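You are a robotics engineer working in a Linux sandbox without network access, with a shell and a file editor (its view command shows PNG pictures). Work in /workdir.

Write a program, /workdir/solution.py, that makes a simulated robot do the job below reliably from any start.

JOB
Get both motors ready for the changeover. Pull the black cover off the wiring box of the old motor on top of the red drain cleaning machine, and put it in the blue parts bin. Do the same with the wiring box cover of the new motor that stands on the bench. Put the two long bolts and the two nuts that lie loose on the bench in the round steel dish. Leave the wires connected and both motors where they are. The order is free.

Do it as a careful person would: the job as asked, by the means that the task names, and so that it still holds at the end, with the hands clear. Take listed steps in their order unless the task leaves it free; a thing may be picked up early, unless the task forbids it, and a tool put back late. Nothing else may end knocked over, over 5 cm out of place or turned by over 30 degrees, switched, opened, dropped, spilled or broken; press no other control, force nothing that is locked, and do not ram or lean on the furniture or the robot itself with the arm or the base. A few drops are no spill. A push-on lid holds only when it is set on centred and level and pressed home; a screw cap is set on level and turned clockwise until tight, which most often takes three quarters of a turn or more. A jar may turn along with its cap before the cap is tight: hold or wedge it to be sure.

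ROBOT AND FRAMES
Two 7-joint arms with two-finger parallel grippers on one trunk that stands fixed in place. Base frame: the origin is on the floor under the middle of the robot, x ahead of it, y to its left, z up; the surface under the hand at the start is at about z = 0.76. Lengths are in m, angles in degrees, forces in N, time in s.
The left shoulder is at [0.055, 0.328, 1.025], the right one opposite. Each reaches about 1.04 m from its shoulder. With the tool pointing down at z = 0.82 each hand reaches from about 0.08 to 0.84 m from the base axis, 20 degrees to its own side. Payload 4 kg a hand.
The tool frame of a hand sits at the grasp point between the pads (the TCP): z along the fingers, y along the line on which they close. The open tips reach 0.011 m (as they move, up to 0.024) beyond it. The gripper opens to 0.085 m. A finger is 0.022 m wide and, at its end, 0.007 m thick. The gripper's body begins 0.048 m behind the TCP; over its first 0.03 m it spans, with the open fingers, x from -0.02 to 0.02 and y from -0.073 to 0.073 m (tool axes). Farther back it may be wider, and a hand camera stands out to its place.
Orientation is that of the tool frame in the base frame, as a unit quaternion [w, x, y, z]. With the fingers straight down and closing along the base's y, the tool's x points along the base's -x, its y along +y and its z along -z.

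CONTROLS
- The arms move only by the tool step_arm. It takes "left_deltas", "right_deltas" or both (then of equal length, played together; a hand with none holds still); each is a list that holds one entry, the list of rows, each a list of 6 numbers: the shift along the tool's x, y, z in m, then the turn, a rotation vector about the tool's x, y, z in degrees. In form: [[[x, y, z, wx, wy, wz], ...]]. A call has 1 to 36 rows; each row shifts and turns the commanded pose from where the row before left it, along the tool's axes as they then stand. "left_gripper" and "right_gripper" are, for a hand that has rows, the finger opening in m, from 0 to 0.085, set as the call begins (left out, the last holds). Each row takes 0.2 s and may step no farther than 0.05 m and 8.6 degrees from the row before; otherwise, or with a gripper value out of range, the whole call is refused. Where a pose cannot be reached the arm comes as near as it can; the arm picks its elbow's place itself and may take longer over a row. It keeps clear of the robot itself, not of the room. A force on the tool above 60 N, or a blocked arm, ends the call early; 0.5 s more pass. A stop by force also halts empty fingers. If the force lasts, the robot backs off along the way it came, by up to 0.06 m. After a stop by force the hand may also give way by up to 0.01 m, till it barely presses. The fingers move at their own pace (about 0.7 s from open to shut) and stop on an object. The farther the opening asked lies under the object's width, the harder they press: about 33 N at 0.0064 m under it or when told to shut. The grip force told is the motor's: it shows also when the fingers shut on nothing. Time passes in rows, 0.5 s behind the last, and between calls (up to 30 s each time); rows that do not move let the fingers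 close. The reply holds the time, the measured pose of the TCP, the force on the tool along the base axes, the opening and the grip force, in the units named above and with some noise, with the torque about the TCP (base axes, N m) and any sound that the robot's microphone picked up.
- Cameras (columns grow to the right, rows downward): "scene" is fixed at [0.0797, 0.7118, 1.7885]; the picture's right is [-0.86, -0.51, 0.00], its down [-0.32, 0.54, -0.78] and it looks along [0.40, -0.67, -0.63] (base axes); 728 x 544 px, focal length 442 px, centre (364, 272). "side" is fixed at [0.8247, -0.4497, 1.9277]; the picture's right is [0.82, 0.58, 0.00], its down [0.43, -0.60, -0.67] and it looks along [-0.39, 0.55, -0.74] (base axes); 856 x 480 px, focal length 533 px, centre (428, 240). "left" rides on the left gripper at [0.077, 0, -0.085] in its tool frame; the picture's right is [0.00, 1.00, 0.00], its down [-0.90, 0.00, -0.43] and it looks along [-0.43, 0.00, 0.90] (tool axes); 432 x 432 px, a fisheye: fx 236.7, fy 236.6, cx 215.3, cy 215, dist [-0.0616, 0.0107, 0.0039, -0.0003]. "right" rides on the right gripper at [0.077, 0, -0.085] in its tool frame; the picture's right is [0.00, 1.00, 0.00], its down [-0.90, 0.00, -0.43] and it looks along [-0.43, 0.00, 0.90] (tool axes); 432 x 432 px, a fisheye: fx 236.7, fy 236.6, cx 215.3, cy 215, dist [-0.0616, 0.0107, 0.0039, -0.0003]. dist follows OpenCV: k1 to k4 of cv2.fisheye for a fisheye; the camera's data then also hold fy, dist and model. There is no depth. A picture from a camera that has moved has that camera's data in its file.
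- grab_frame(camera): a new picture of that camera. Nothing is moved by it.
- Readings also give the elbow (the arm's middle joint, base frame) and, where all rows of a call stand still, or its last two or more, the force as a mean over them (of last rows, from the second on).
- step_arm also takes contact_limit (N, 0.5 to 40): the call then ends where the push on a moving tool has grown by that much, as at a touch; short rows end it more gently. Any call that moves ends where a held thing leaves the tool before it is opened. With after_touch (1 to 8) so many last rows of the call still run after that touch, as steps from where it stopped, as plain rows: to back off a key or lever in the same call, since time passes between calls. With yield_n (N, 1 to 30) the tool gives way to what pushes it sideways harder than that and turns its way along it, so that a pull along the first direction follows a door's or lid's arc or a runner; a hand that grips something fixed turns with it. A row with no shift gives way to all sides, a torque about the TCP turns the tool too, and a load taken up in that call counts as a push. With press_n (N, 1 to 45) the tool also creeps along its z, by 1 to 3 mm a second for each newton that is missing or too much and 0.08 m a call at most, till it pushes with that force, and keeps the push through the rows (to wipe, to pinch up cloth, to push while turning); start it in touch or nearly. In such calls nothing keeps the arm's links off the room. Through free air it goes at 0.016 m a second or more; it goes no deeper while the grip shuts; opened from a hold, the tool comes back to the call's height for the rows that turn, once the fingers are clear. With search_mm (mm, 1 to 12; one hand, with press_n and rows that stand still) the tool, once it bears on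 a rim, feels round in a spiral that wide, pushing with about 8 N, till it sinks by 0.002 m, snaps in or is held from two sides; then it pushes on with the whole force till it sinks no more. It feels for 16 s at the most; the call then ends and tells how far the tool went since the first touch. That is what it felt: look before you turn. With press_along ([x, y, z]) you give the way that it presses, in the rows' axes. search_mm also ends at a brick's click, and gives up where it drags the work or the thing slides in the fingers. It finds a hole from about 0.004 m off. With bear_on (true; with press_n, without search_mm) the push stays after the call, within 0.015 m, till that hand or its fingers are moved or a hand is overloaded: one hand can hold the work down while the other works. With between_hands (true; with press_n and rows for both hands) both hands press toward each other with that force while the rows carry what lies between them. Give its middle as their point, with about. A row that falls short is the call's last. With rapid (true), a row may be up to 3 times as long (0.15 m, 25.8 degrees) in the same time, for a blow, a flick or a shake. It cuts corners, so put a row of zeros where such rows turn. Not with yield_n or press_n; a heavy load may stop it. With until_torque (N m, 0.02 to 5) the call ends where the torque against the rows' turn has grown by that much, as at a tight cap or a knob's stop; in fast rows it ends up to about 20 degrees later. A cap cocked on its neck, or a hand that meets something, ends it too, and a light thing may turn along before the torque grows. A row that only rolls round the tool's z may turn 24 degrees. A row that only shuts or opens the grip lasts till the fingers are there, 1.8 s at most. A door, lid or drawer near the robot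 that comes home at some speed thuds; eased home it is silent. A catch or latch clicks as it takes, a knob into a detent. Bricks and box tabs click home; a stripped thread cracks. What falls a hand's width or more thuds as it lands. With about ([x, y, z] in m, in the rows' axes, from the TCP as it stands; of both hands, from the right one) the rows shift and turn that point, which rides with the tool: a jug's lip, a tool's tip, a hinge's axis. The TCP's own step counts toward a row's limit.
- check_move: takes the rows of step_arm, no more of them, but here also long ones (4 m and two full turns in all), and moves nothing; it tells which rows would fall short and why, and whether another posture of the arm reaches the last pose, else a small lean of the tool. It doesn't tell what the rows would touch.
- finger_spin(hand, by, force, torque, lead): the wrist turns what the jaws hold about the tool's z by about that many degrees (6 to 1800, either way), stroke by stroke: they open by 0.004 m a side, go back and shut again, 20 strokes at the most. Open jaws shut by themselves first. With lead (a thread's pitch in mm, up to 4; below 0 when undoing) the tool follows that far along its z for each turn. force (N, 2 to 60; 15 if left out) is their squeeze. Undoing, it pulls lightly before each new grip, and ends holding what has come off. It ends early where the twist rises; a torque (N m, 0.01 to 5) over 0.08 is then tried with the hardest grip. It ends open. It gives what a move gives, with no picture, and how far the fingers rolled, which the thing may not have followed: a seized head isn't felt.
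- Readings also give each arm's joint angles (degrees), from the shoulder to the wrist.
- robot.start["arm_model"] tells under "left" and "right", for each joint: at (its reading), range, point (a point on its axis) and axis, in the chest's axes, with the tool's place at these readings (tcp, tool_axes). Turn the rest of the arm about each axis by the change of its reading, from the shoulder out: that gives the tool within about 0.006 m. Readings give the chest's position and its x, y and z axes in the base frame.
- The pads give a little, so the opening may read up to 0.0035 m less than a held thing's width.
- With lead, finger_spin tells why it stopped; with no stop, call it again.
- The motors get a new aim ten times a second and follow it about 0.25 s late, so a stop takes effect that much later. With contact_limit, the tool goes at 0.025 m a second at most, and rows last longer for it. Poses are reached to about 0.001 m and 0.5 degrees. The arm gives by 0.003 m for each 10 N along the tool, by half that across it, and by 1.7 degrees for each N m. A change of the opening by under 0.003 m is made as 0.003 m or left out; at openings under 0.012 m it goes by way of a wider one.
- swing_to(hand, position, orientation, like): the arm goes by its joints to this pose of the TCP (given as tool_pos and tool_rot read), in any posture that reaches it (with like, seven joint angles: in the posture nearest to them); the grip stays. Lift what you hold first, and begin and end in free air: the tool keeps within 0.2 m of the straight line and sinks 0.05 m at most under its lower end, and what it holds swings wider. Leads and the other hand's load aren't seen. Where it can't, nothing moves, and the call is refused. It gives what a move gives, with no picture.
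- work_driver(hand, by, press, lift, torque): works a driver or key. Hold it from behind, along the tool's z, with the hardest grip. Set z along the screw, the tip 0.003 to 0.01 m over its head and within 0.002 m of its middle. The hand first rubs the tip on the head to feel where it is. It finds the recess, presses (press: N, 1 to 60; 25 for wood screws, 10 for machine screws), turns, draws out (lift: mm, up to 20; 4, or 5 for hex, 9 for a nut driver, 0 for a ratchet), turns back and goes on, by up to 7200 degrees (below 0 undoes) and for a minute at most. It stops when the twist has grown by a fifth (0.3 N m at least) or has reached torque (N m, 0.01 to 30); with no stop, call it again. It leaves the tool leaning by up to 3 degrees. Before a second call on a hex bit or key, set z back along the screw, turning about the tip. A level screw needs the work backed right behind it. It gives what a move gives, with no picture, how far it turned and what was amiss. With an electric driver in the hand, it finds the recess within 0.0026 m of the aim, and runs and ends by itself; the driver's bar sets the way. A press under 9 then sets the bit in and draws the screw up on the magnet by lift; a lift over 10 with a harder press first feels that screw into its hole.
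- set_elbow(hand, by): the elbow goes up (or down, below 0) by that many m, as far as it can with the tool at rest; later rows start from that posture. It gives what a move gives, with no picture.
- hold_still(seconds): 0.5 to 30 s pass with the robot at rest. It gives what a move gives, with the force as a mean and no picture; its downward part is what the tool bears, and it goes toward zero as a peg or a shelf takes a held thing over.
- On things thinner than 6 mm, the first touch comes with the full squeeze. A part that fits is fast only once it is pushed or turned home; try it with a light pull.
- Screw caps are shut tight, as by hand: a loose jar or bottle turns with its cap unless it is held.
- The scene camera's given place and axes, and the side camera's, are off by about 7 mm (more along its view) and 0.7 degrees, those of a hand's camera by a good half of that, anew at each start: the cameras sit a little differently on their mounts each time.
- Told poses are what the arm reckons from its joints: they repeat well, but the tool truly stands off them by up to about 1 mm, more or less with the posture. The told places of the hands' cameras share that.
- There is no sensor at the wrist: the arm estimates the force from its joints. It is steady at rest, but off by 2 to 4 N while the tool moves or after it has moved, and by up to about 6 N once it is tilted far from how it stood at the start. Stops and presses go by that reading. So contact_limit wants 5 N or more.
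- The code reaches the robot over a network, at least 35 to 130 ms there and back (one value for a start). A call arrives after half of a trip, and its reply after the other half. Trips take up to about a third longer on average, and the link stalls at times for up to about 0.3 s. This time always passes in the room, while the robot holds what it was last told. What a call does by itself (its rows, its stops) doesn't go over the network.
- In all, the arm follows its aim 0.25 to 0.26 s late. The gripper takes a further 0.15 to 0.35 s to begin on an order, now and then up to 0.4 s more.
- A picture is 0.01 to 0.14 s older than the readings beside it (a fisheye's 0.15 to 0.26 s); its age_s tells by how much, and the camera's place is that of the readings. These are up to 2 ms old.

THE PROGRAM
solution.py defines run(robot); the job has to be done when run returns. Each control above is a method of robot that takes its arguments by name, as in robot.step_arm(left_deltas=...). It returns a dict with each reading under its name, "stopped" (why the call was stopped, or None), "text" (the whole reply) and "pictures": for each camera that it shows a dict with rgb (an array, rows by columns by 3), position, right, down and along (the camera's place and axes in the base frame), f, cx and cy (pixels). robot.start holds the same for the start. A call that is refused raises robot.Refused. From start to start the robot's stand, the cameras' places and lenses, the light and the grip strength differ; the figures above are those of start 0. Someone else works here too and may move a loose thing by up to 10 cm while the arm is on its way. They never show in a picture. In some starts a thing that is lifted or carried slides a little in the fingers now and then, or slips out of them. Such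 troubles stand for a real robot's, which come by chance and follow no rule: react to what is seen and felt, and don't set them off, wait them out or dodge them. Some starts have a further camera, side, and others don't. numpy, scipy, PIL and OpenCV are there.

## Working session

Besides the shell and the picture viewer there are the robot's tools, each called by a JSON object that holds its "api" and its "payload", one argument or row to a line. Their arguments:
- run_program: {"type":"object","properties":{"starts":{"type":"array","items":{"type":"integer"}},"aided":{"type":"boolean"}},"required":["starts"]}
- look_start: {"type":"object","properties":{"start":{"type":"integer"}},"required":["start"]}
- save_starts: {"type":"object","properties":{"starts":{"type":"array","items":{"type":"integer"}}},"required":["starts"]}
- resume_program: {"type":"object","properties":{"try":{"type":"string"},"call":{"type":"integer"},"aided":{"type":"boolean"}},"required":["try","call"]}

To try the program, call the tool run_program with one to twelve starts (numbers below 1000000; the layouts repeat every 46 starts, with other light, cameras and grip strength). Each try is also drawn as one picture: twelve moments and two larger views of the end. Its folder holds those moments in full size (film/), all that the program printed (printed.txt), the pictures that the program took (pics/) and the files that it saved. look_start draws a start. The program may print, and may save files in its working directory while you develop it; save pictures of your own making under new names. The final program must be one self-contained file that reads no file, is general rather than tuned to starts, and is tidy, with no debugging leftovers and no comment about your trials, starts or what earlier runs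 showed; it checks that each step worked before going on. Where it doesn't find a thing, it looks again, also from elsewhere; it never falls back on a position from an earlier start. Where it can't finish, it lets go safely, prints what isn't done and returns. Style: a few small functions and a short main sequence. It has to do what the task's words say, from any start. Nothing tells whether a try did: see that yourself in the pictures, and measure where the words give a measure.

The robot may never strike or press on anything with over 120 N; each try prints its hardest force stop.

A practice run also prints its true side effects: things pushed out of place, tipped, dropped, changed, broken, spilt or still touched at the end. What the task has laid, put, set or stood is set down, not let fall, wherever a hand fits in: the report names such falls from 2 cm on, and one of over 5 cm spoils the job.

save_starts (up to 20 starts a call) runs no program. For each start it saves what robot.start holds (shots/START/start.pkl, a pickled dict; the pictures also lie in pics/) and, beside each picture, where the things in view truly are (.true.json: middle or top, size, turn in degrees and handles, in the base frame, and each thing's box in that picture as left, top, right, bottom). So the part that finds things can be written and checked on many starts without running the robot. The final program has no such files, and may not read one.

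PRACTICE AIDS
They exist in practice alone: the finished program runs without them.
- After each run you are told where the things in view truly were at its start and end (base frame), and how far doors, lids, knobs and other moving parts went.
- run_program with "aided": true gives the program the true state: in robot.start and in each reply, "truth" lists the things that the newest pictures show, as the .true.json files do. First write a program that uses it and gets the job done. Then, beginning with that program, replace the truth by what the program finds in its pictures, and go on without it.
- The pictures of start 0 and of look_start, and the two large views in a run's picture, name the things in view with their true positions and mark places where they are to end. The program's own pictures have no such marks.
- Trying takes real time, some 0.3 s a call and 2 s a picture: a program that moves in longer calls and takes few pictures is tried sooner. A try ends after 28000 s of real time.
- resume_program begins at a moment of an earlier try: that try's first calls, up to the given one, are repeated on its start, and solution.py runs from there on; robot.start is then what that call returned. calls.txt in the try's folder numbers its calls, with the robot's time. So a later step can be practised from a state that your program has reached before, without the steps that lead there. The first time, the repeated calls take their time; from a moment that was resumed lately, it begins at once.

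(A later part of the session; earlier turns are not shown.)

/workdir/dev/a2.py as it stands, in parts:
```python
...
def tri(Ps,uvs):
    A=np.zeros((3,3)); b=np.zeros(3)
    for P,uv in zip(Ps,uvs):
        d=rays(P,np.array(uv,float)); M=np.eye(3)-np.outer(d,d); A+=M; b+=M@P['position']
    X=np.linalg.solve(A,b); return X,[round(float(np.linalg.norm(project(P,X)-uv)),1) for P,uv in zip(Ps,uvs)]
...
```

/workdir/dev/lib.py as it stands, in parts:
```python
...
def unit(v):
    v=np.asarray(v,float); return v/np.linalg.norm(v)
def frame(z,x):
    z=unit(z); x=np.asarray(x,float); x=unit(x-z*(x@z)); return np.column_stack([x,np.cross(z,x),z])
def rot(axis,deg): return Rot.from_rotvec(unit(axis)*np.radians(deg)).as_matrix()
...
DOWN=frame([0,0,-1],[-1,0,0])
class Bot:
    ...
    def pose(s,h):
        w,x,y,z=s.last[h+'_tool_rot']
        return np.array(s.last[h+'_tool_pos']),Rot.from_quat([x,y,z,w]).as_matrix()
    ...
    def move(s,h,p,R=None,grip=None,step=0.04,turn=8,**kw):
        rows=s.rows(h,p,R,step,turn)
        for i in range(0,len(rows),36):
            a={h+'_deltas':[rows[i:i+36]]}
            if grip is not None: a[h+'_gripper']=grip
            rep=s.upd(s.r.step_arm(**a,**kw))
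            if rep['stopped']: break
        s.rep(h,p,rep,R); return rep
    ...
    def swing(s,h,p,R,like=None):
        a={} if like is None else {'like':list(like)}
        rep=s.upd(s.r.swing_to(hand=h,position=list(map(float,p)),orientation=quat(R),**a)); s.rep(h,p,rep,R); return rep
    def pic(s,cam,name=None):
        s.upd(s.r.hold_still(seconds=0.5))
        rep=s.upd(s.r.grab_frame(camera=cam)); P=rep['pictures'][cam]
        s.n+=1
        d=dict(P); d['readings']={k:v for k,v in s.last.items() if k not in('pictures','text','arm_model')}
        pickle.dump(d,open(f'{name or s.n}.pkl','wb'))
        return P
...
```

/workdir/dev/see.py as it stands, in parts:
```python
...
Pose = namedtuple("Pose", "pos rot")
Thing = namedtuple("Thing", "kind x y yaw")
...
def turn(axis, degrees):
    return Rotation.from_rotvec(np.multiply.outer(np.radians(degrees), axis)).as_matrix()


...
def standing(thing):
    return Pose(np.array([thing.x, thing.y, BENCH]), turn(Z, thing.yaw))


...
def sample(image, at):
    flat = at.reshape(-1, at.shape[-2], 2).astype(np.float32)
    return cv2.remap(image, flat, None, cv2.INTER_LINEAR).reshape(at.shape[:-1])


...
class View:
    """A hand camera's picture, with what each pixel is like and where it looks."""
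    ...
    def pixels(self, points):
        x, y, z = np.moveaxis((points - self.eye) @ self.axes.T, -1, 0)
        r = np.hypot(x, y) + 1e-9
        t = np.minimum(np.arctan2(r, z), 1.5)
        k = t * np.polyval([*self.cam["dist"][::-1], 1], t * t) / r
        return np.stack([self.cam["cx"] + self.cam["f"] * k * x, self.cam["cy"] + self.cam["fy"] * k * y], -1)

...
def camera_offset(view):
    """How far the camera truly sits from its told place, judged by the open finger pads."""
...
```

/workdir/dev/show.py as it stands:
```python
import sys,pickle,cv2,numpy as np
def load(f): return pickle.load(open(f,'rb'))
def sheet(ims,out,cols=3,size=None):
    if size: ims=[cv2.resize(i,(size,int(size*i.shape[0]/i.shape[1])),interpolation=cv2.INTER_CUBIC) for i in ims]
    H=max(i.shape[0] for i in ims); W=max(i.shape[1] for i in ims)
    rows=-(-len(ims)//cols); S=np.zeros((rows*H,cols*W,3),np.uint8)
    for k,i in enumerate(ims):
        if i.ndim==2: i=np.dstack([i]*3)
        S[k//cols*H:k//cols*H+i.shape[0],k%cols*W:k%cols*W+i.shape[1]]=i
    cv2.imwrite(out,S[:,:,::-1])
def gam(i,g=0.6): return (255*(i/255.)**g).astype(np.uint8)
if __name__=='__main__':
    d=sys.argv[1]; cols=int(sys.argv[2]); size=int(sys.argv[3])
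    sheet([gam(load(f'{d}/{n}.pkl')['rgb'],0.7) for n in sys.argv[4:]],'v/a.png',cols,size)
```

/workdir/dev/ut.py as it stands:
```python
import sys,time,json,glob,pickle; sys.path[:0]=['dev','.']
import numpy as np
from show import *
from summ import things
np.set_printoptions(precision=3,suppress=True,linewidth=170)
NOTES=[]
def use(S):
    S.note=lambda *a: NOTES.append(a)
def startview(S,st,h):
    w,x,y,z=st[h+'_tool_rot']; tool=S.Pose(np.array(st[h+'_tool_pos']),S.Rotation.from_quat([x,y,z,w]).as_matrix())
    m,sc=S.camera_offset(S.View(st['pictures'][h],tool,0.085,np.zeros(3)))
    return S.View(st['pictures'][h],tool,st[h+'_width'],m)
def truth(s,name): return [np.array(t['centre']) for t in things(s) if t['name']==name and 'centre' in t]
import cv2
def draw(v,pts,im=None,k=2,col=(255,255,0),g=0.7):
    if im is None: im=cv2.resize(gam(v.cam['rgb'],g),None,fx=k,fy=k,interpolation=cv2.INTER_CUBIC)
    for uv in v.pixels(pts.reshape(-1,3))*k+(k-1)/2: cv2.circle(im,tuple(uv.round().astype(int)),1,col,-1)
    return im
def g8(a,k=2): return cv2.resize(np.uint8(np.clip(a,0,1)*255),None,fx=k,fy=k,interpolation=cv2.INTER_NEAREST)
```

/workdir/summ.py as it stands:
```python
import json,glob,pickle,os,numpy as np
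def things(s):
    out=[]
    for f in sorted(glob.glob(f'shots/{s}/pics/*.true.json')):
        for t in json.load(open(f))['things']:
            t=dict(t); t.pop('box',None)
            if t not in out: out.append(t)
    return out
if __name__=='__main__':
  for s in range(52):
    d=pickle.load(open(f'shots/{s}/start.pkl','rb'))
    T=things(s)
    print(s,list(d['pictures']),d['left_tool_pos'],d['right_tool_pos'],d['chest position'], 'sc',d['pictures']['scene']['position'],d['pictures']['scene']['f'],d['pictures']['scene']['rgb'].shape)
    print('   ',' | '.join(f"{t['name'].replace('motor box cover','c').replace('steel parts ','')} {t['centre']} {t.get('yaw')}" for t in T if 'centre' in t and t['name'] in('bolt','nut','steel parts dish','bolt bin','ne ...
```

View /workdir/v/a.png

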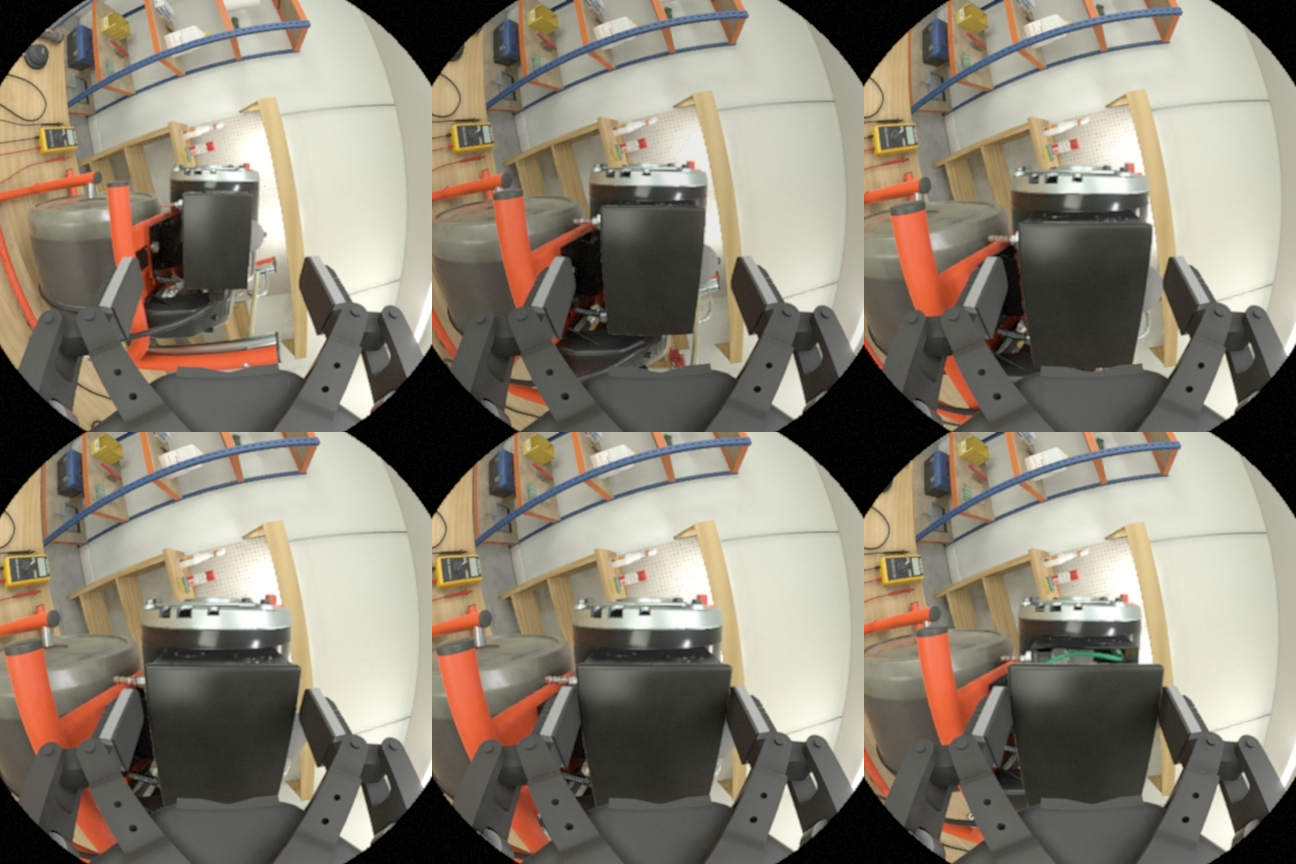

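```bash
cd /workdir; python3 dev/show.py runs/004_start9 3 432 o1 o2 o3 b1 b2 d2; cat dev/t1.py; cat dev/a2.py; cat runs/004_start9/printed.txt | cut -c1-170
```

```text
def run(robot):
    b=Bot(robot)
    c=np.array([0.736,0.157,1.261])
    r=b.move('left',[0.40,0.335,1.25]); print(r.keys(),list(r['pictures'])); print(r['text'])
    R=frame([0.978,0,-0.208],[0,0,-1])
    print(robot.check_move(left_deltas=[b.rows('left',c-R[:,2]*0.18,R)])['text'])
    b.move('left',c-R[:,2]*0.2,R); b.pic('left','o1')
    b.move('left',c-R[:,2]*0.08,R); b.pic('left','o2'); b.pic('scene','s2'); b.pic('side','d2')
    b.move('left',c-R[:,2]*0.15,R)
    R2=rot([0,0,1],-45)@R
    b.move('left',c-R2[:,2]*0.12,R2); b.pic('left','o3')
    n=np.array([0.368,-0.275,0.862])
    b.move('right',[0.33,-0.275,0.98]); b.pic('right','n1')
    b.move('right',[0.30,-0.275,0.94],rot([0,1,0],-10)@DOWN); b.pic('right','n2')
    b.move('right',[0.33,-0.275,1.0],DOWN)
    b.move('right',[0.36,-0.1,0.95],rot([0,0,1],-80)@DOWN); b.pic('right','n3')
    b.move('right',[0.34,-0.15,0.86],rot([0,0,1],-80)@DOWN); b.pic('right','n4')
    b.move('right',[0.44,0.0,0.92],DOWN); b.pic('right','n5')
    b.move('left',[0.45,0.3,1.2],DOWN)
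    b.move('left',[0.45,0.25,0.97],DOWN); b.pic('left','b1')
    b.move('left',[0.45,0.25,0.97],rot([0,0,1],90)@DOWN); b.pic('left','b2'); b.pic('scene','s3'); b.pic('side','d3')
import sys; sys.path.insert(0,'dev')
from lib import *; from show import *
def tri(Ps,uvs):
    A=np.zeros((3,3)); b=np.zeros(3)
    for P,uv in zip(Ps,uvs):
        d=rays(P,np.array(uv,float)); M=np.eye(3)-np.outer(d,d); A+=M; b+=M@P['position']
    X=np.linalg.solve(A,b); return X,[round(float(np.linalg.norm(project(P,X)-uv)),1) for P,uv in zip(Ps,uvs)]
if __name__=='__main__':
    Ps=[load(f'runs/004_start9/{n}.pkl') for n in ('o1','o2','o3')]
    c=np.array([0.736,0.157,1.261]); l=unit([0.068,0.972,0.225]); n=unit([-0.979,0.0216,0.2026]); u=np.cross(l,n)
    print(u)
    for name,uv in dict(top=[(142,336),(70,447),(171,345)],junc=[(120,65),(50,72),(160,110)],end=[(445,155),(532,163),(448,114)]).items():
        X,e=tri(Ps,np.array(uv)*0.675); print(name,X,e,'lun',np.array([l,u,n])@(X-c))
    ims=[]
    for P in Ps:
        im=cv2.resize(gam(P['rgb'],0.5),None,fx=3,fy=3,interpolation=cv2.INTER_CUBIC)
        for a in (-1,1):
            for b in (-1,1):
                uv=project(P,c+l*a*0.0595+u*b*0.04+n*0.0035)*3+1; cv2.circle(im,tuple(uv.astype(int)),3,(0,255,0),-1)
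        m=(project(P,c)*3).astype(int); ims.append(im[m[1]-300:m[1]+300,m[0]-320:m[0]+320])
    sheet(ims,'v/a.png',3)
left -> [0.4   0.335 1.25 ] err [-0.0005  0.0004  0.0001] F [-1.0, -0.7, -1.5] w 0.0851 0.0 q [-131.2, -18.5, -95.4, 60.3, -20.6, 116.4, -153.9] el [0.1429, 0.217, 1.4221
dict_keys(['stopped', 'text', 'clock', 'left_tool_pos', 'left_tool_rot', 'left_wrist_force', 'left_wrist_torque', 'left_width', 'left_grasp_force', 'left_joint angles', '
clock: 1.4
left_tool_pos: [0.3995, 0.3354, 1.2501]
left_tool_rot: [0.0, 0.001, 1.0, 0.0]
left_wrist_force: [-1.0, -0.7, -1.5]
left_wrist_torque: [0.29, -0.09, -0.26]
left_width: 0.0851
left_grasp_force: 0.0
left_joint angles: [-131.2, -18.5, -95.4, 60.3, -20.6, 116.4, -153.9]
left_elbow: [0.1429, 0.217, 1.4221]
right_tool_pos: [0.3739, -0.3353, 1.1294]
right_tool_rot: [0.001, 0.0, 1.0, 0.0]
right_wrist_force: [0.1, 0.0, -0.2]
right_wrist_torque: [0.01, -0.01, -0.03]
right_width: 0.0851
right_grasp_force: 0.2
right_joint angles: [-109.6, -22.0, -76.2, 89.9, -21.5, 95.1, -147.6]
right_elbow: [0.105, -0.1728, 1.4132]
left joints allow a turn about the tool's z of: [340.0, -20.0]
chest position: [0.0001, 0.0, 1.0247]
chest axes: [[1.0, 0.0, 0.0], [0.0, 1.0, 0.0], [0.0, 0.0, 1.0]]
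every row is in reach
left -> [0.5404 0.157  1.3026] err [0.     0.0001 0.0013] F [-2.9, -2.1, 0.4] w 0.0851 0.1 q [-61.8, -38.1, -55.4, 110.3, -66.6, 18.5, -143.1] el [-0.0718, 0.1012, 1.3531
left -> [0.6578 0.157  1.2776] err [ 0.0003 -0.0005 -0.0013] F [-2.1, -1.6, -0.4] w 0.0851 0.1 q [-90.5, -22.5, -95.1, 101.1, -71.8, 0.2, -131.0] el [0.0491, 0.1629, 1.41
left -> [0.5893 0.157  1.2922] err [ 0.      0.0002 -0.0005] F [-2.9, -1.7, -1.1] w 0.0851 0.1 q [-68.8, -29.3, -69.2, 107.4, -66.1, 8.6, -140.6] el [-0.025, 0.1359, 1.38
left -> [0.653 0.24  1.286] err [-0.0002  0.      0.0002] F [-1.5, -1.6, -2.9] w 0.0851 0.0 q [-57.2, 20.6, -54.3, 91.2, -68.9, 44.3, -83.5] el [0.131, 0.4551, 1.42] None
right -> [ 0.33  -0.275  0.98 ] err [-0.0006  0.0001 -0.0005] F [-0.5, 0.8, 0.3] w 0.0851 0.1 q [-97.6, -31.2, -74.9, 118.1, -31.4, 73.4, -145.0] el [0.0791, -0.107, 1.38
right -> [ 0.3   -0.275  0.94 ] err [ 0.0002 -0.0005  0.0007] F [0.4, 1.2, -0.3] w 0.0851 0.0 q [-81.7, -32.1, -61.8, 134.3, -38.2, 58.0, -138.7] el [0.0179, -0.1048, 1.3
right -> [ 0.33  -0.275  1.   ] err [ 0.0003  0.0005 -0.0001] F [0.2, -1.0, 0.4] w 0.0851 0.0 q [-95.2, -30.0, -72.8, 115.2, -29.2, 76.3, -147.5] el [0.0699, -0.1139, 1.3
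right -> [ 0.36 -0.1   0.95] err [-0.011  -0.0676  0.0193] F [0.3, 0.4, 0.7] w 0.0851 0.0 q [-108.2, -73.7, -50.7, 111.4, -57.0, 117.5, -175.5] el [0.179, 0.0569, 1.138] 
right -> [ 0.34 -0.15  0.86] err [ 0.0086 -0.0185  0.1074] F [1.3, 0.5, 1.0] w 0.0851 0.0 q [-108.4, -73.8, -51.0, 111.8, -57.1, 117.4, -175.5] el [0.1809, 0.0569, 1.1377
right -> [0.44 0.   0.92] err [0.0011 0.0004 0.0002] F [1.0, 0.1, 1.1] w 0.0851 0.1 q [-103.1, -70.2, -77.5, 84.3, -71.2, 103.7, -168.3] el [0.14, 0.06, 1.1609] None
left -> [0.45 0.3  1.2 ] err [ 0.0002  0.     -0.001 ] F [0.1, -1.9, -0.2] w 0.0851 0.1 q [34.6, 12.6, 42.4, 66.7, -9.0, 103.5, -175.0] el [0.143, 0.281, 1.434] None
left -> [0.45 0.25 0.97] err [-0.0009  0.0007 -0.0002] F [0.4, -1.0, -0.4] w 0.0851 0.1 q [50.0, 21.8, 53.0, 102.6, -19.0, 65.5, -170.9] el [0.1689, 0.2121, 1.4139] None
left -> [0.45 0.25 0.97] err [-0.0006 -0.0009 -0.0003] F [-0.2, -1.0, -0.9] w 0.0851 0.1 q [64.1, 50.0, 99.9, 103.4, -49.2, 88.9, -175.3] el [0.2139, 0.0419, 1.2909] None
```

View /workdir/v/a.png

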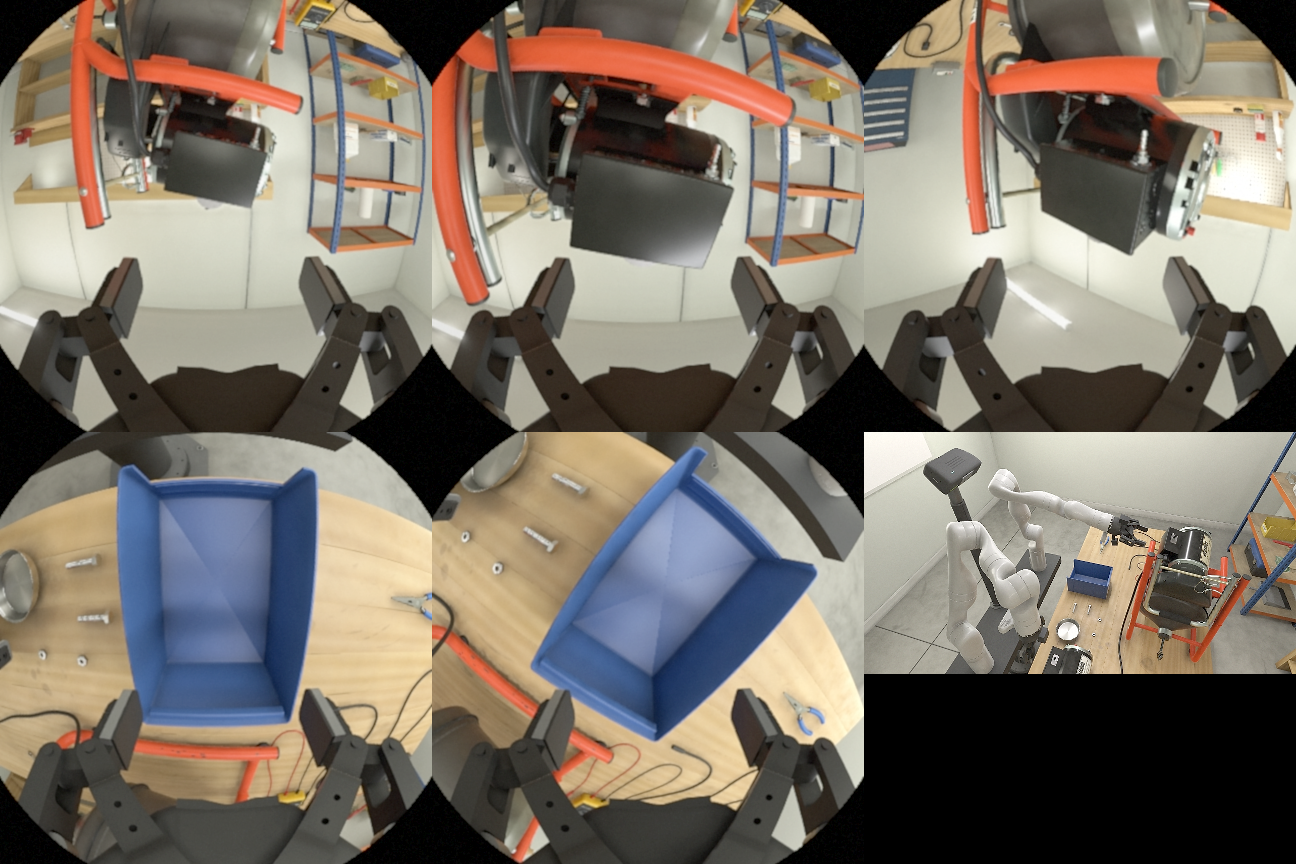

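```bash
cd /workdir; cat > dev/t5.py <<'EOF'
def run(robot):
    b=Bot(robot)
    print(robot.start['arm_model']['left']['range'])
    b.move('right',[0.33,-0.55,1.15])
    p,R=b.pose('left')
    b.swing('left',p,R,[73,15,97,90,-15,92,-157])
    H=rot([0,0,1],90)@DOWN
    b.swing('left',[0.37,0.15,1.1],H,[90,20,20,100,0,70,100]); b.pic('left','h1')
    b.move('left',[0.42,-0.05,1.08],H); b.pic('left','h2')
    b.move('left',[0.40,-0.22,1.1],H); b.pic('left','h3')
    b.move('left',[0.37,0.15,1.1],H)
    b.move('left',[0.40,0.25,1.15],rot([0,0,1],180)@DOWN); b.pic('left','h4')
    b.move('left',[0.40,0.3,1.15],rot([0,0,1],-90)@DOWN); b.pic('left','h5')
    b.move('left',[0.45,0.3,1.15],frame([1,0,-0.8],[0,1,0])); b.pic('left','m1')
    b.move('left',[0.47,0.12,1.15],frame([1,0.2,-0.7],[0,1,0])); b.pic('left','m2')
    b.move('left',[0.47,0.4,1.1],frame([1,-0.3,-0.7],[0,1,0])); b.pic('left','m3')
    b.move('left',[0.47,0.25,1.27],frame([1,0,-0.5],[0,1,0])); b.pic('left','m4')
    c=np.array([0.686,0.107,1.261]); l=unit([0.068,0.972,0.225]); n=unit([-0.979,0.0216,0.2026])
    a=np.radians(12); e=l
    R=frame(-n*np.cos(a)+e*np.sin(a),e)
    g=c+e*0.035+n*0.008
    b.move('left',g+n*0.15,R); b.pic('left','o1')
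    b.move('left',g+n*0.06,R); b.pic('left','o2')
    b.move('left',g+n*0.06-e*0.05,R); b.pic('left','o3')
    b.move('left',g+n*0.02,R); b.pic('left','o4')
    b.move('left',g+n*0.15,R)
    t=np.radians(18)
    b.move('left',[0.38,0.24,1.0],frame([0,np.sin(t),-np.cos(t)],[0,1,0])); b.pic('left','b1')
    b.move('left',[0.38,0.24,0.9],frame([0,np.sin(t),-np.cos(t)],[0,1,0])); b.pic('left','b2')
    print(b.last['truth'])
EOF
cat dev/lib.py dev/t5.py > solution.py
```

```text
(no output)
```

{"api": "run_program", "payload": {
  "starts": [10],
  "aided": true
}}

```text
start 10: the program ran to its end; ended at 80 s after 49 calls; force stops 0; side effects: none; picture: runs/009_start10/film.png
truly, at the start (base frame, m): bolt bin top [0.37, 0.2, 0.764], turned -90.0 degrees; bolt middle [0.33, 0.02, 0.769], turned -90.0 degrees; steel parts dish middle [0.34, -0.12, 0.777], turned -90.0 degrees; bolt middle [0.41, 0.03, 0.769], turned -90.0 degrees; nut middle [0.48, -0.01, 0.764], turned -90.0 degrees; nut middle [0.47, -0.1, 0.764], turned -90.0 degrees; new motor reset button middle [0.416, -0.236, 0.885], slid to -0.0 (shut 0.0, open 0.003); new motor box cover middle [0.318, -0.325, 0.862], turned -90.0 degrees; new motor middle [0.412, -0.329, 0.838], turned -90.0 degrees; new motor pulley middle [0.43, -0.459, 0.835], turned to 0.0 degrees (shut 0.0, open 360.0); bolt bin middle [0.37, 0.2, 0.822], turned -90.0 degrees; machine cord middle [0.617, -0.299, 0.846]; old motor box cover middle [0.686, 0.107, 1.261], turned -96.0 degrees; air hose end middle [0.58, 0.411, 0.765], turned 103.0 degrees
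truly, at the end (base frame, m): bolt bin top [0.37, 0.2, 0.764], turned -90.0 degrees; bolt middle [0.33, 0.02, 0.769], turned -90.0 degrees; steel parts dish middle [0.34, -0.12, 0.777], turned -90.0 degrees; bolt middle [0.41, 0.03, 0.769], turned -90.0 degrees; nut middle [0.48, -0.01, 0.764], turned -90.0 degrees; nut middle [0.47, -0.1, 0.764], turned -90.0 degrees; bolt bin middle [0.37, 0.2, 0.822], turned -90.0 degrees; air hose end middle [0.58, 0.411, 0.765], turned 103.0 degrees; new motor direction switch middle [0.354, -0.32, 0.909], turned to -0.0 degrees (shut -24.0, open 24.0); new motor pulley middle [0.43, -0.459, 0.835], turned to 0.0 degrees (shut 0.0, open 360.0); new motor box cover middle [0.318, -0.325, 0.862], turned -90.0 degrees; nut driver middle [0.3, -0.61, 0.775], turned -90.0 degrees; pliers handle middle [0.385, 0.605, 0.766], turned to 0.0 degrees (shut 0.0, open 28.0); long nose pliers middle [0.358, 0.578, 0.766], turned -90.0 degrees; new motor middle [0.412, -0.329, 0.838], turned -90.0 degrees; red meter lead middle [0.743, 0.346, 0.762]
truly, parts that move: new motor reset button slides from 0 (shut) to 3 (open) mm: -0 at the start, -0 to -0 on the way, -0 at the end; new motor pulley turns from 0 (shut) to 360 (open) degrees: 0 at the start, 0 to 0 on the way, 0 at the end; motor plate turns from 0 (shut) to 0 (open) degrees: -0 at the start, -0 to -0 on the way, -0 at the end; guard clip bar turns from 0 (shut) to 0 (open) degrees: -0 at the start, -0 to -0 on the way, -0 at the end; folding handle turns from 0 (shut) to 180 (open) degrees: -0 at the start, -0 to -0 on the way, -0 at the end; new motor direction switch turns from -24 (shut) to 24 (open) degrees: -0 at the start, -0 to -0 on the way, -0 at the end; old motor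 hose barb turns from 0 (shut) to 3 (open) degrees: -0 at the start, -0 to -0 on the way, -0 at the end; old motor reset button slides from 0 (shut) to 3 (open) mm: -0 at the start, -0 to -0 on the way, -0 at the end
] w 0.0851 0.1 q [-112  -32 -121  113  -11   54  -96] 
[{'name': 'bolt bin', 'top': [0.37, 0.2, 0.764], 'size': [0.136, 0.221], 'yaw': -90.0}, {'name': 'bolt', 'centre': [0.33, 0.02, 0.769], 'size': [0.058, 0.02, 0.017], 'yaw': -90.0, 'tilt': 0, 'foot_top_z': [0.76, 0.777]}, {'name': 'steel parts dish', 'centre': [0.34, -0.12, 0.777], 'size': [0.12, 0.117, 0.034], 'yaw': -90.0, 'tilt': 0, 'foot_top_z': [0.76, 0.794]}, {'name': 'bolt', 'centre': [0.41, 0.03, 0.769], 'size': [0.058, 0.02, 0.017], 'yaw': -90.0, 'tilt': 0, 'foot_top_z': [0.76, 0.777]}, {'name': 'nut', 'centre': [0.48, -0.01, 0.764], 'size': [0.019, 0.016, 0.008], 'yaw': -90.0, 'tilt': 0, 'foot_top_z': [0.76, 0.768]}, {'name': 'nut', 'centre': [0.47, -0.1, 0.764], 'size': [0.019, 0.016, 0.008], 'yaw': -90.0, 'tilt': 0, 'foot_top_z': [0.76, 0.768]}, {'name': 'bolt bin', 'centre': [0.37, 0.2, 0.822], 'size': [0.15, 0.235, 0.125], 'yaw': -90.0, 'tilt': 0, 'foot_top_z': [0.76, 0.885], 'handles': [[0.256, 0.2, 0.825]]}, {'name': 'air hose end', 'centre': [0.58, 0.411, 0.765], 'size': [0.01, 0.011, 0.032], 'yaw': 103.0, 'tilt': 90, 'foot_top_z': [0.76, 0.77]}, {'name': 'new motor pulley', 'centre': [0.43, -0.459, 0.835], 'moves': 'turns', 'axis': [0.0, -1.0, 0.0], 'pivot': [0.43, -0.455, 0.835], 'now': 0.0, 'shut_open': [0.0, 360.0]}, {'name': 'new motor box cover', 'centre': [0.318, -0.325, 0.862], 'size': [0.119, 0.08, 0.007], 'yaw': -90.0, 'tilt': 78, 'foot_top_z': [0.822, 0.902]}, {'name': 'nut driver', 'centre': [0.3, -0.61, 0.775], 'size': [0.229, 0.034, 0.03], 'yaw': -90.0, 'tilt': 0, 'foot_top_z':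 [0.76, 0.79], 'handles': [[0.3, -0.542, 0.775]]}, {'name': 'pliers handle', 'centre': [0.385, 0.605, 0.766], 'moves': 'turns', 'axis': [0.0, 0.0, -1.0], 'pivot': [0.37, 0.55, 0.766], 'now': 0.0, 'shut_open': [0.0, 28.0]}, {'name': 'long nose pliers', 'centre': [0.358, 0.578, 0.766], 'size': [0.201, 0.041, 0.014], 'yaw': -90.0, 'tilt': 0, 'foot_top_z': [0.759, 0.773], 'handles': [[0.37, 0.625, 0.766]]}, {'name': 'new motor', 'centre': [0.412, -0.329, 0.838], 'size': [0.186, 0.204, 0.155], 'yaw': -90.0, 'tilt': 0, 'foot_top_z': [0.76, 0.915]}, {'name': 'red meter lead', 'centre': [0.743, 0.346, 0.762], 'corners': [[0.889, 0.335, 0.764], [0.853, 0.379, 0.772], [0.635, 0.36, 0.762], [0.635, 0.319, 0.762]], 'top_z': 0.772}, {'name': 'black meter lead', 'centre': [0.743, 0.444, 0.762], 'corners': [[0.889, 0.455, 0.764], [0.635, 0.471, 0.762], [0.635, 0.43, 0.762], [0.853, 0.411, 0.772]], 'top_z': 0.772}]
```

```bash
cd /workdir; cut -c1-150 runs/009_start10/printed.txt | head -24; python3 dev/show.py runs/009_start10 4 400 h1 h2 h3 h4 h5 m1 m2 m3 m4 o1 o2 o3
```

```text
[[-175.0, 175.0], [-126.0, 126.0], [-175.0, 175.0], [2.0, 145.0], [-175.0, 175.0], [-117.0, 117.0], [-175.0, 175.0]]
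r [ 0.33 -0.55  1.15] err [-0.2 -0.5 -0.4]  F [-1.2, 0.2, 1.1] w 0.0851 0.0 q [-162  -16  -98   81  -16   96 -118] 
l [0.3736 0.3353 1.1296] err [ 0.1 -0.3 -0.4] 0.3 F [-0.8, -0.7, 1.1] w 0.0851 0.0 q [  84   16  109   93  -16   93 -154] 
l [0.37 0.15 1.1 ] err [0. 0. 0.] 0.2 F [-0.2, -1.5, 2.2] w 0.0851 0.1 q [66  7 42 91 -4 84 66] 
l [ 0.42 -0.05  1.08] err [-0.7 -0.7  1.1] 0.4 F [-2.0, 1.1, 1.8] w 0.0851 0.1 q [ 65  32  36  61 -18  92  56] 
l [ 0.4  -0.22  1.1 ] err [ 2.2 23.1 -3.1] 0.4 F [0.3, 0.0, 0.0] w 0.0851 0.0 q [ 58  55  11   8 -10 117  34] 
l [0.37 0.15 1.1 ] err [0.7 0.7 0.6] 0.4 F [-2.4, 0.3, 2.3] w 0.0851 0.0 q [41  6 13 90 -2 84 62] 
l [0.4  0.25 1.15] err [ 0.4  0.3 -0.6] 0.3 F [-0.2, -1.9, 0.9] w 0.0851 0.2 q [ 34   5  24  83  -2  93 -11] 
l [0.4  0.3  1.15] err [ 0.4 -0.3  0.5] 0.5 F [-1.9, -0.3, 2.8] w 0.0851 0.1 q [ 32   4  30  84  -2  93 -93] 
l [0.45 0.3  1.15] err [-0.4  0.1  0.7] 0.3 F [-1.7, -0.1, -0.7] w 0.0851 0.0 q [  25  -22    8  125   32   30 -127] 
l [0.47 0.12 1.15] err [ 0.3 -0.1 -0.7] 0.3 F [-0.5, 2.4, 0.7] w 0.0851 0.0 q [ -58  -40  -71  109  -13   35 -114] 
l [0.47 0.4  1.1 ] err [-0.2 -0.3  2. ] 0.3 F [-1.9, 0.4, -2.8] w 0.0851 0.0 q [ 48 -29  62 130 -22  18 -42] 
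l [0.47 0.25 1.27] err [0.6 0.7 0.1] 0.4 F [-1.5, 2.1, -2.2] w 0.0851 0.2 q [-22 -27 -25 113  -8  28 -94] 
l [0.5337 0.1444 1.3009] err [0.7 0.4 0.3] 0.4 F [-2.1, 1.6, -2.4] w 0.0851 0.0 q [ -60  -39  -67  107   17   15 -127] 
l [0.6218 0.1425 1.2827] err [-0.7 -0.3 -0.8] 0.3 F [-0.9, 2.9, -2.5] w 0.0851 0.1 q [ -81  -36  -84  100   31   10 -143] 
l [0.6184 0.0939 1.2714] err [-0.   0.2  0.8] 0.3 F [-1.9, 3.8, -2.0] w 0.0851 0.0 q [ -81  -37  -91   97   42   16 -157] 
l [0.661  0.1416 1.2745] err [-1.1 -1.2  0.1] 0.1 F [-2.9, 0.8, -4.3] w 0.0851 0.1 q [ -90  -36  -93   97   42    9 -154] 
l [0.5337 0.1444 1.3009] err [ 0.4 -0.  -0.1] 0.2 F [0.0, 1.8, -2.5] w 0.0851 0.0 q [ -57  -34  -70  107   41   18 -149] 
l [0.38 0.24 1.  ] err [-0.6  0.4  0. ] 0.3 F [0.5, 1.2, -0.5] w 0.0851 0.0 q [-105  -22 -114  103   -3   70 -100] 
l [0.38 0.24 0.9 ] err [-0.4  1.   0. ] 0.4 F [-1.7, 2.3, 2.0] w 0.0851 0.1 q [-112  -32 -121  113  -11   54  -96] 
[{'name': 'bolt bin', 'top': [0.37, 0.2, 0.764], 'size': [0.136, 0.221], 'yaw': -90.0}, {'name': 'bolt', 'centre': [0.33, 0.02, 0.769], 'size': [0.058
```

View /workdir/v/a.png

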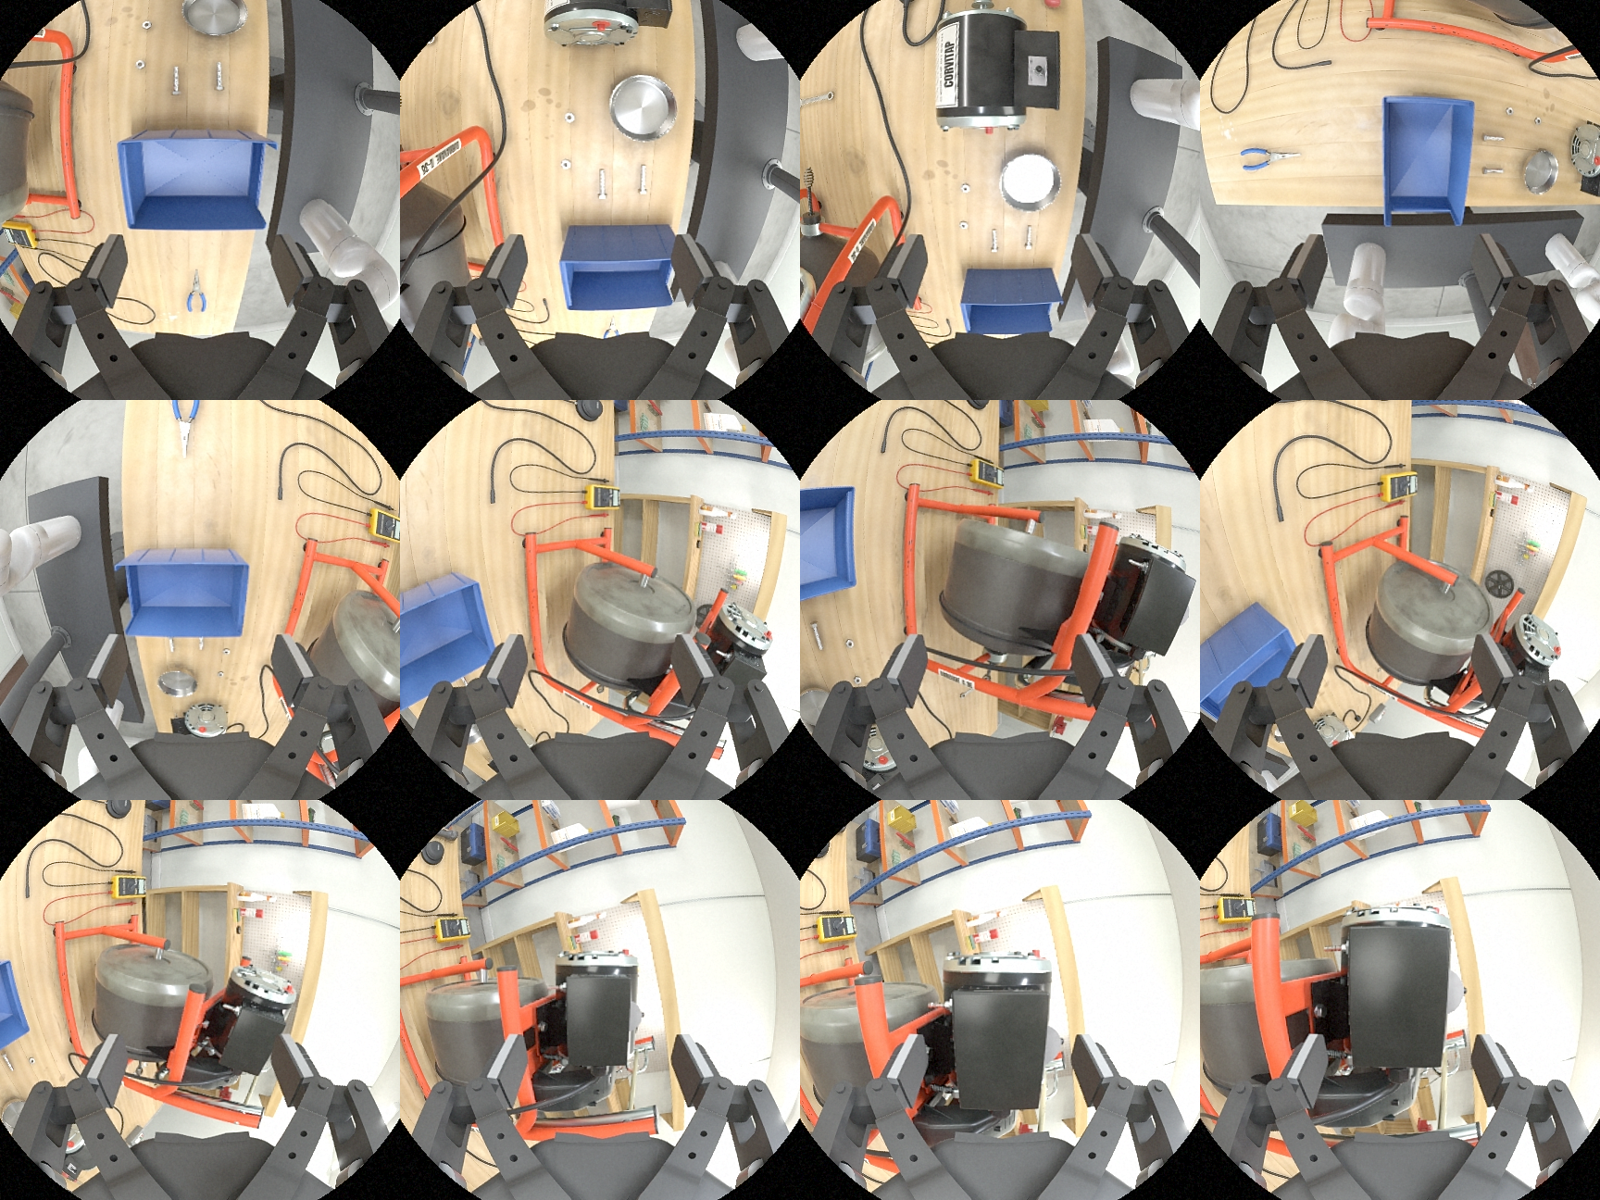

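```bash
cd /workdir; cat >> dev/ut.py <<'EOF'
def toolof(S,r,h='left'):
    w,x,y,z=r[h+'_tool_rot']; return S.Pose(np.array(r[h+'_tool_pos']),S.Rotation.from_quat([x,y,z,w]).as_matrix())
def pview(S,f,m=None,held=None):
    P=load(f); r=P['readings']; t=toolof(S,r)
    if m is None: m=S.camera_offset(S.View(P,t,0.085,np.zeros(3)))[0]
    return S.View(P,t,r['left_width'],m,held)
EOF
cat > dev/b1.py <<'EOF'
from ut import *
import see as S; use(S)
d='runs/009_start10/'
ms=[S.camera_offset(pview(S,d+n+'.pkl',np.zeros(3))) for n in 'h1 h2 m1 m2 o1 o3'.split()]
for m in ms: print(m[0]*1000,m[1])
m=np.median([x[0] for x in ms],0)
V=[pview(S,d+n+'.pkl',m) for n in 'h1 h2 h3 h4 h5 m1 m2 m3 m4 o1 o2 o3'.split()]
g=np.stack(np.meshgrid(np.arange(0.55,0.8,0.004),np.arange(-0.25,0.36,0.004),np.arange(0.76,1.4,0.004),indexing='ij'),-1)
P=g.reshape(-1,g.shape[2],3)
red=0;free=0
for v in V:
    at=v.pixels(P); red=red+S.sample(v.red,at); free=free+S.sample(v.free,at)
ok=(red>0.75*free)&(free>=4)
pts=P[ok]; print(len(pts))
im=np.full((700,1100,3),255,np.uint8)
for p in pts:
    cv2.circle(im,(int((p[1]+0.25)*1000),int((1.42-p[2])*1000)),2,(255,0,0),-1)
    cv2.circle(im,(int((p[0]-0.55)*1000)+700,int((1.42-p[2])*1000)),2,(0,0,255),-1)
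cv2.imwrite('v/a.png',im)
np.save('v/frame.npy',pts)
for z in np.arange(0.8,1.36,0.04):
    q=pts[(abs(pts[:,2]-z)<0.005)&(pts[:,1]<0.0+0.05*(z>1.2))]
    if len(q): print('up',round(z,2),len(q),np.median(q,0))
for y in np.arange(-0.16,0.32,0.04):
    q=pts[(abs(pts[:,1]-y)<0.005)&(pts[:,2]<0.81)&(pts[:,0]<0.66)]
    r=pts[(abs(pts[:,1]-y)<0.005)&(pts[:,2]>1.05)&(pts[:,2]<1.2)&(pts[:,0]<0.67)]
    print(round(y,2),len(q) and np.median(q,0),len(r) and np.median(r,0))
EOF
python3 dev/b1.py
```

```text
[-1.131 -0.853  0.833] 0.6297540612952756
[-1.266 -0.677  0.405] 0.63636697500879
[-0.732  0.514  1.096] 0.5241815623258309
[-0.981  0.391  0.797] 0.5014724659548445
[-1.164  0.083  1.398] 0.4963752379783442
[-0.873  0.587  1.418] 0.3180279630308285
18656
up 0.8 310 [ 0.626 -0.054  0.8  ]
up 0.84 261 [ 0.614 -0.062  0.84 ]
up 0.88 2 [ 0.596 -0.004  0.878]
-0.16 0 0
-0.12 0 0
-0.08 [ 0.638 -0.078  0.788] 0
-0.04 [ 0.634 -0.038  0.782] 0
0.0 [0.634 0.    0.784] 0
0.04 [0.638 0.042 0.784] 0
0.08 [0.642 0.08  0.782] 0
0.12 [0.642 0.122 0.784] [0.664 0.122 1.172]
0.16 [0.646 0.158 0.784] [0.646 0.158 1.172]
0.2 [0.648 0.2   0.786] [0.646 0.198 1.172]
0.24 [0.65  0.238 0.788] 0
0.28 [0.652 0.28  0.792] 0
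```

View /workdir/v/a.png

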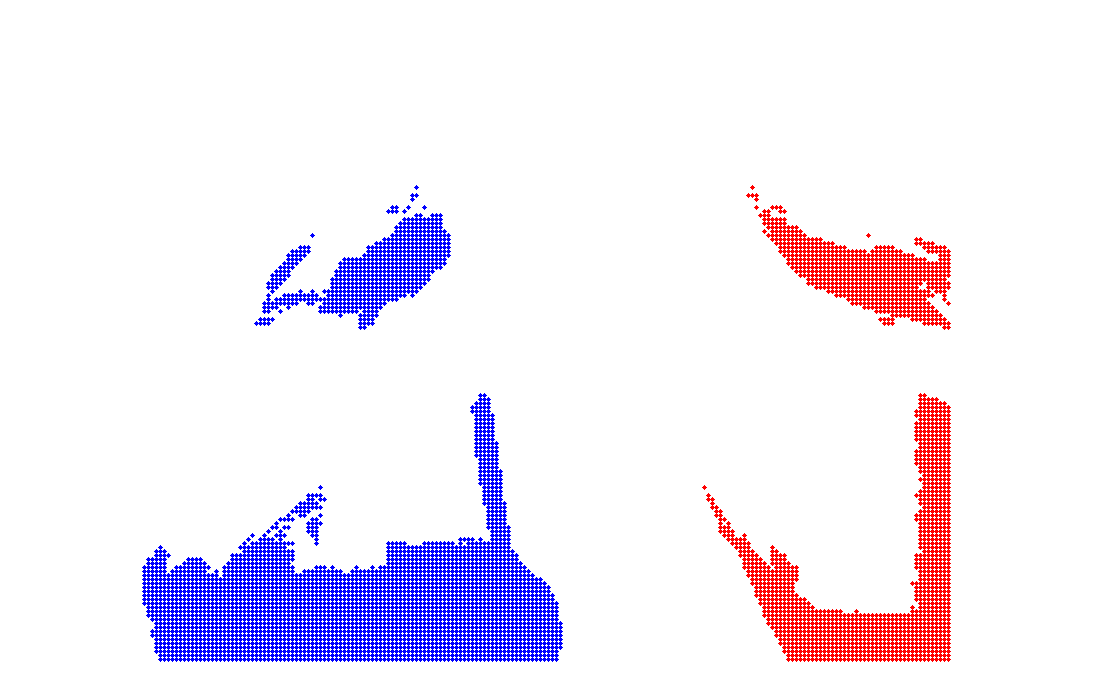

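```bash
cd /workdir; cat > dev/b2.py <<'EOF'
from ut import *
from a2 import tri
import see as S; use(S)
d='runs/009_start10/'
K=dict(A=dict(h1=(76,217),h4=(170,22),h5=(311,141),m1=(130,135),m2=(114,86),m3=(126,144),m4=(59,121)),
B=dict(h1=(66,40),h2=(83,133),h3=(90,203),m1=(140,272),m2=(112,245)),
R=dict(m2=(308,125),m4=(198,188),o1=(106,170),o2=(64,180),o3=(65,116)),
J=dict(m2=(240,298),o1=(125,328)),T=dict(m4=(262,312),o1=(276,318)),
S=dict(m1=(252,173),m2=(237,115),m3=(253,180),m4=(166,144),o1=(90,163)),F=dict(m1=(177,143),m3=(175,141)))
pose=S.standing(S.Thing('m',0.686,0.107,-4.0))
for k,o in K.items():
    X,e=tri([load(d+n+'.pkl') for n in o],np.array(list(o.values()))*432/400); print(k,X,e,'machine frame',(X-pose.pos)@pose.rot)
c=np.array([0.686,0.107,1.261]); l=S.unit([0.068,0.972,0.225]); n=S.unit([-0.979,0.0216,0.2026]); u=np.cross(l,n)
for q in [(-0.129,0.082,0.058),(-0.207,-0.133,0.006),(0.077,-0.110,0.018)]:
    X=c+np.array(q)@[l,u,n]; print(X,(X-pose.pos)@pose.rot)
print(l@pose.rot,n@pose.rot,u@pose.rot)
print(S.turn(S.X,13)@S.COVER_LEAN)
EOF
python3 dev/b2.py
```

```text
A [0.6609 0.3129 0.7805] [3.4, 2.5, 2.7, 1.8, 0.6, 1.5, 2.5] machine frame [-0.0394  0.2036  0.0205]
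B [ 0.6371 -0.0827  0.7847] [8.4, 4.4, 5.7, 4.9, 9.6] machine frame [-0.0356 -0.1927  0.0247]
R [0.6545 0.2045 1.1745] [0.8, 0.3, 1.5, 1.9, 3.2] machine frame [-0.0382  0.0951  0.4145]
J [ 0.6197 -0.033   1.1162] [2.2, 2.0] machine frame [-0.0564 -0.1443  0.3562]
T [ 0.706  -0.0995  1.3288] [7.4, 10.2] machine frame [ 0.0343 -0.2046  0.5688]
S [0.8097 0.2286 1.0106] [1.8, 2.9, 1.3, 0.7, 3.0] machine frame [0.1149 0.1299 0.2506]
F [0.8035 0.2665 0.7881] [0.5, 0.5] machine frame [0.1061 0.1673 0.0281]
[ 0.6362 -0.0363  1.3219] [-0.0397 -0.1465  0.5619]
[ 0.6405 -0.0629  1.0889] [-0.0335 -0.1727  0.3289]
[0.6525 0.208  1.1771] [-0.0405  0.0984  0.4171]
[0.     0.9744 0.225 ] [-0.9781 -0.0467  0.2026] [ 0.2079 -0.2201  0.9531]
[[ 0.     -0.2079 -0.9781]
 [ 0.9744  0.22   -0.0468]
 [ 0.225  -0.9531  0.2026]]
```

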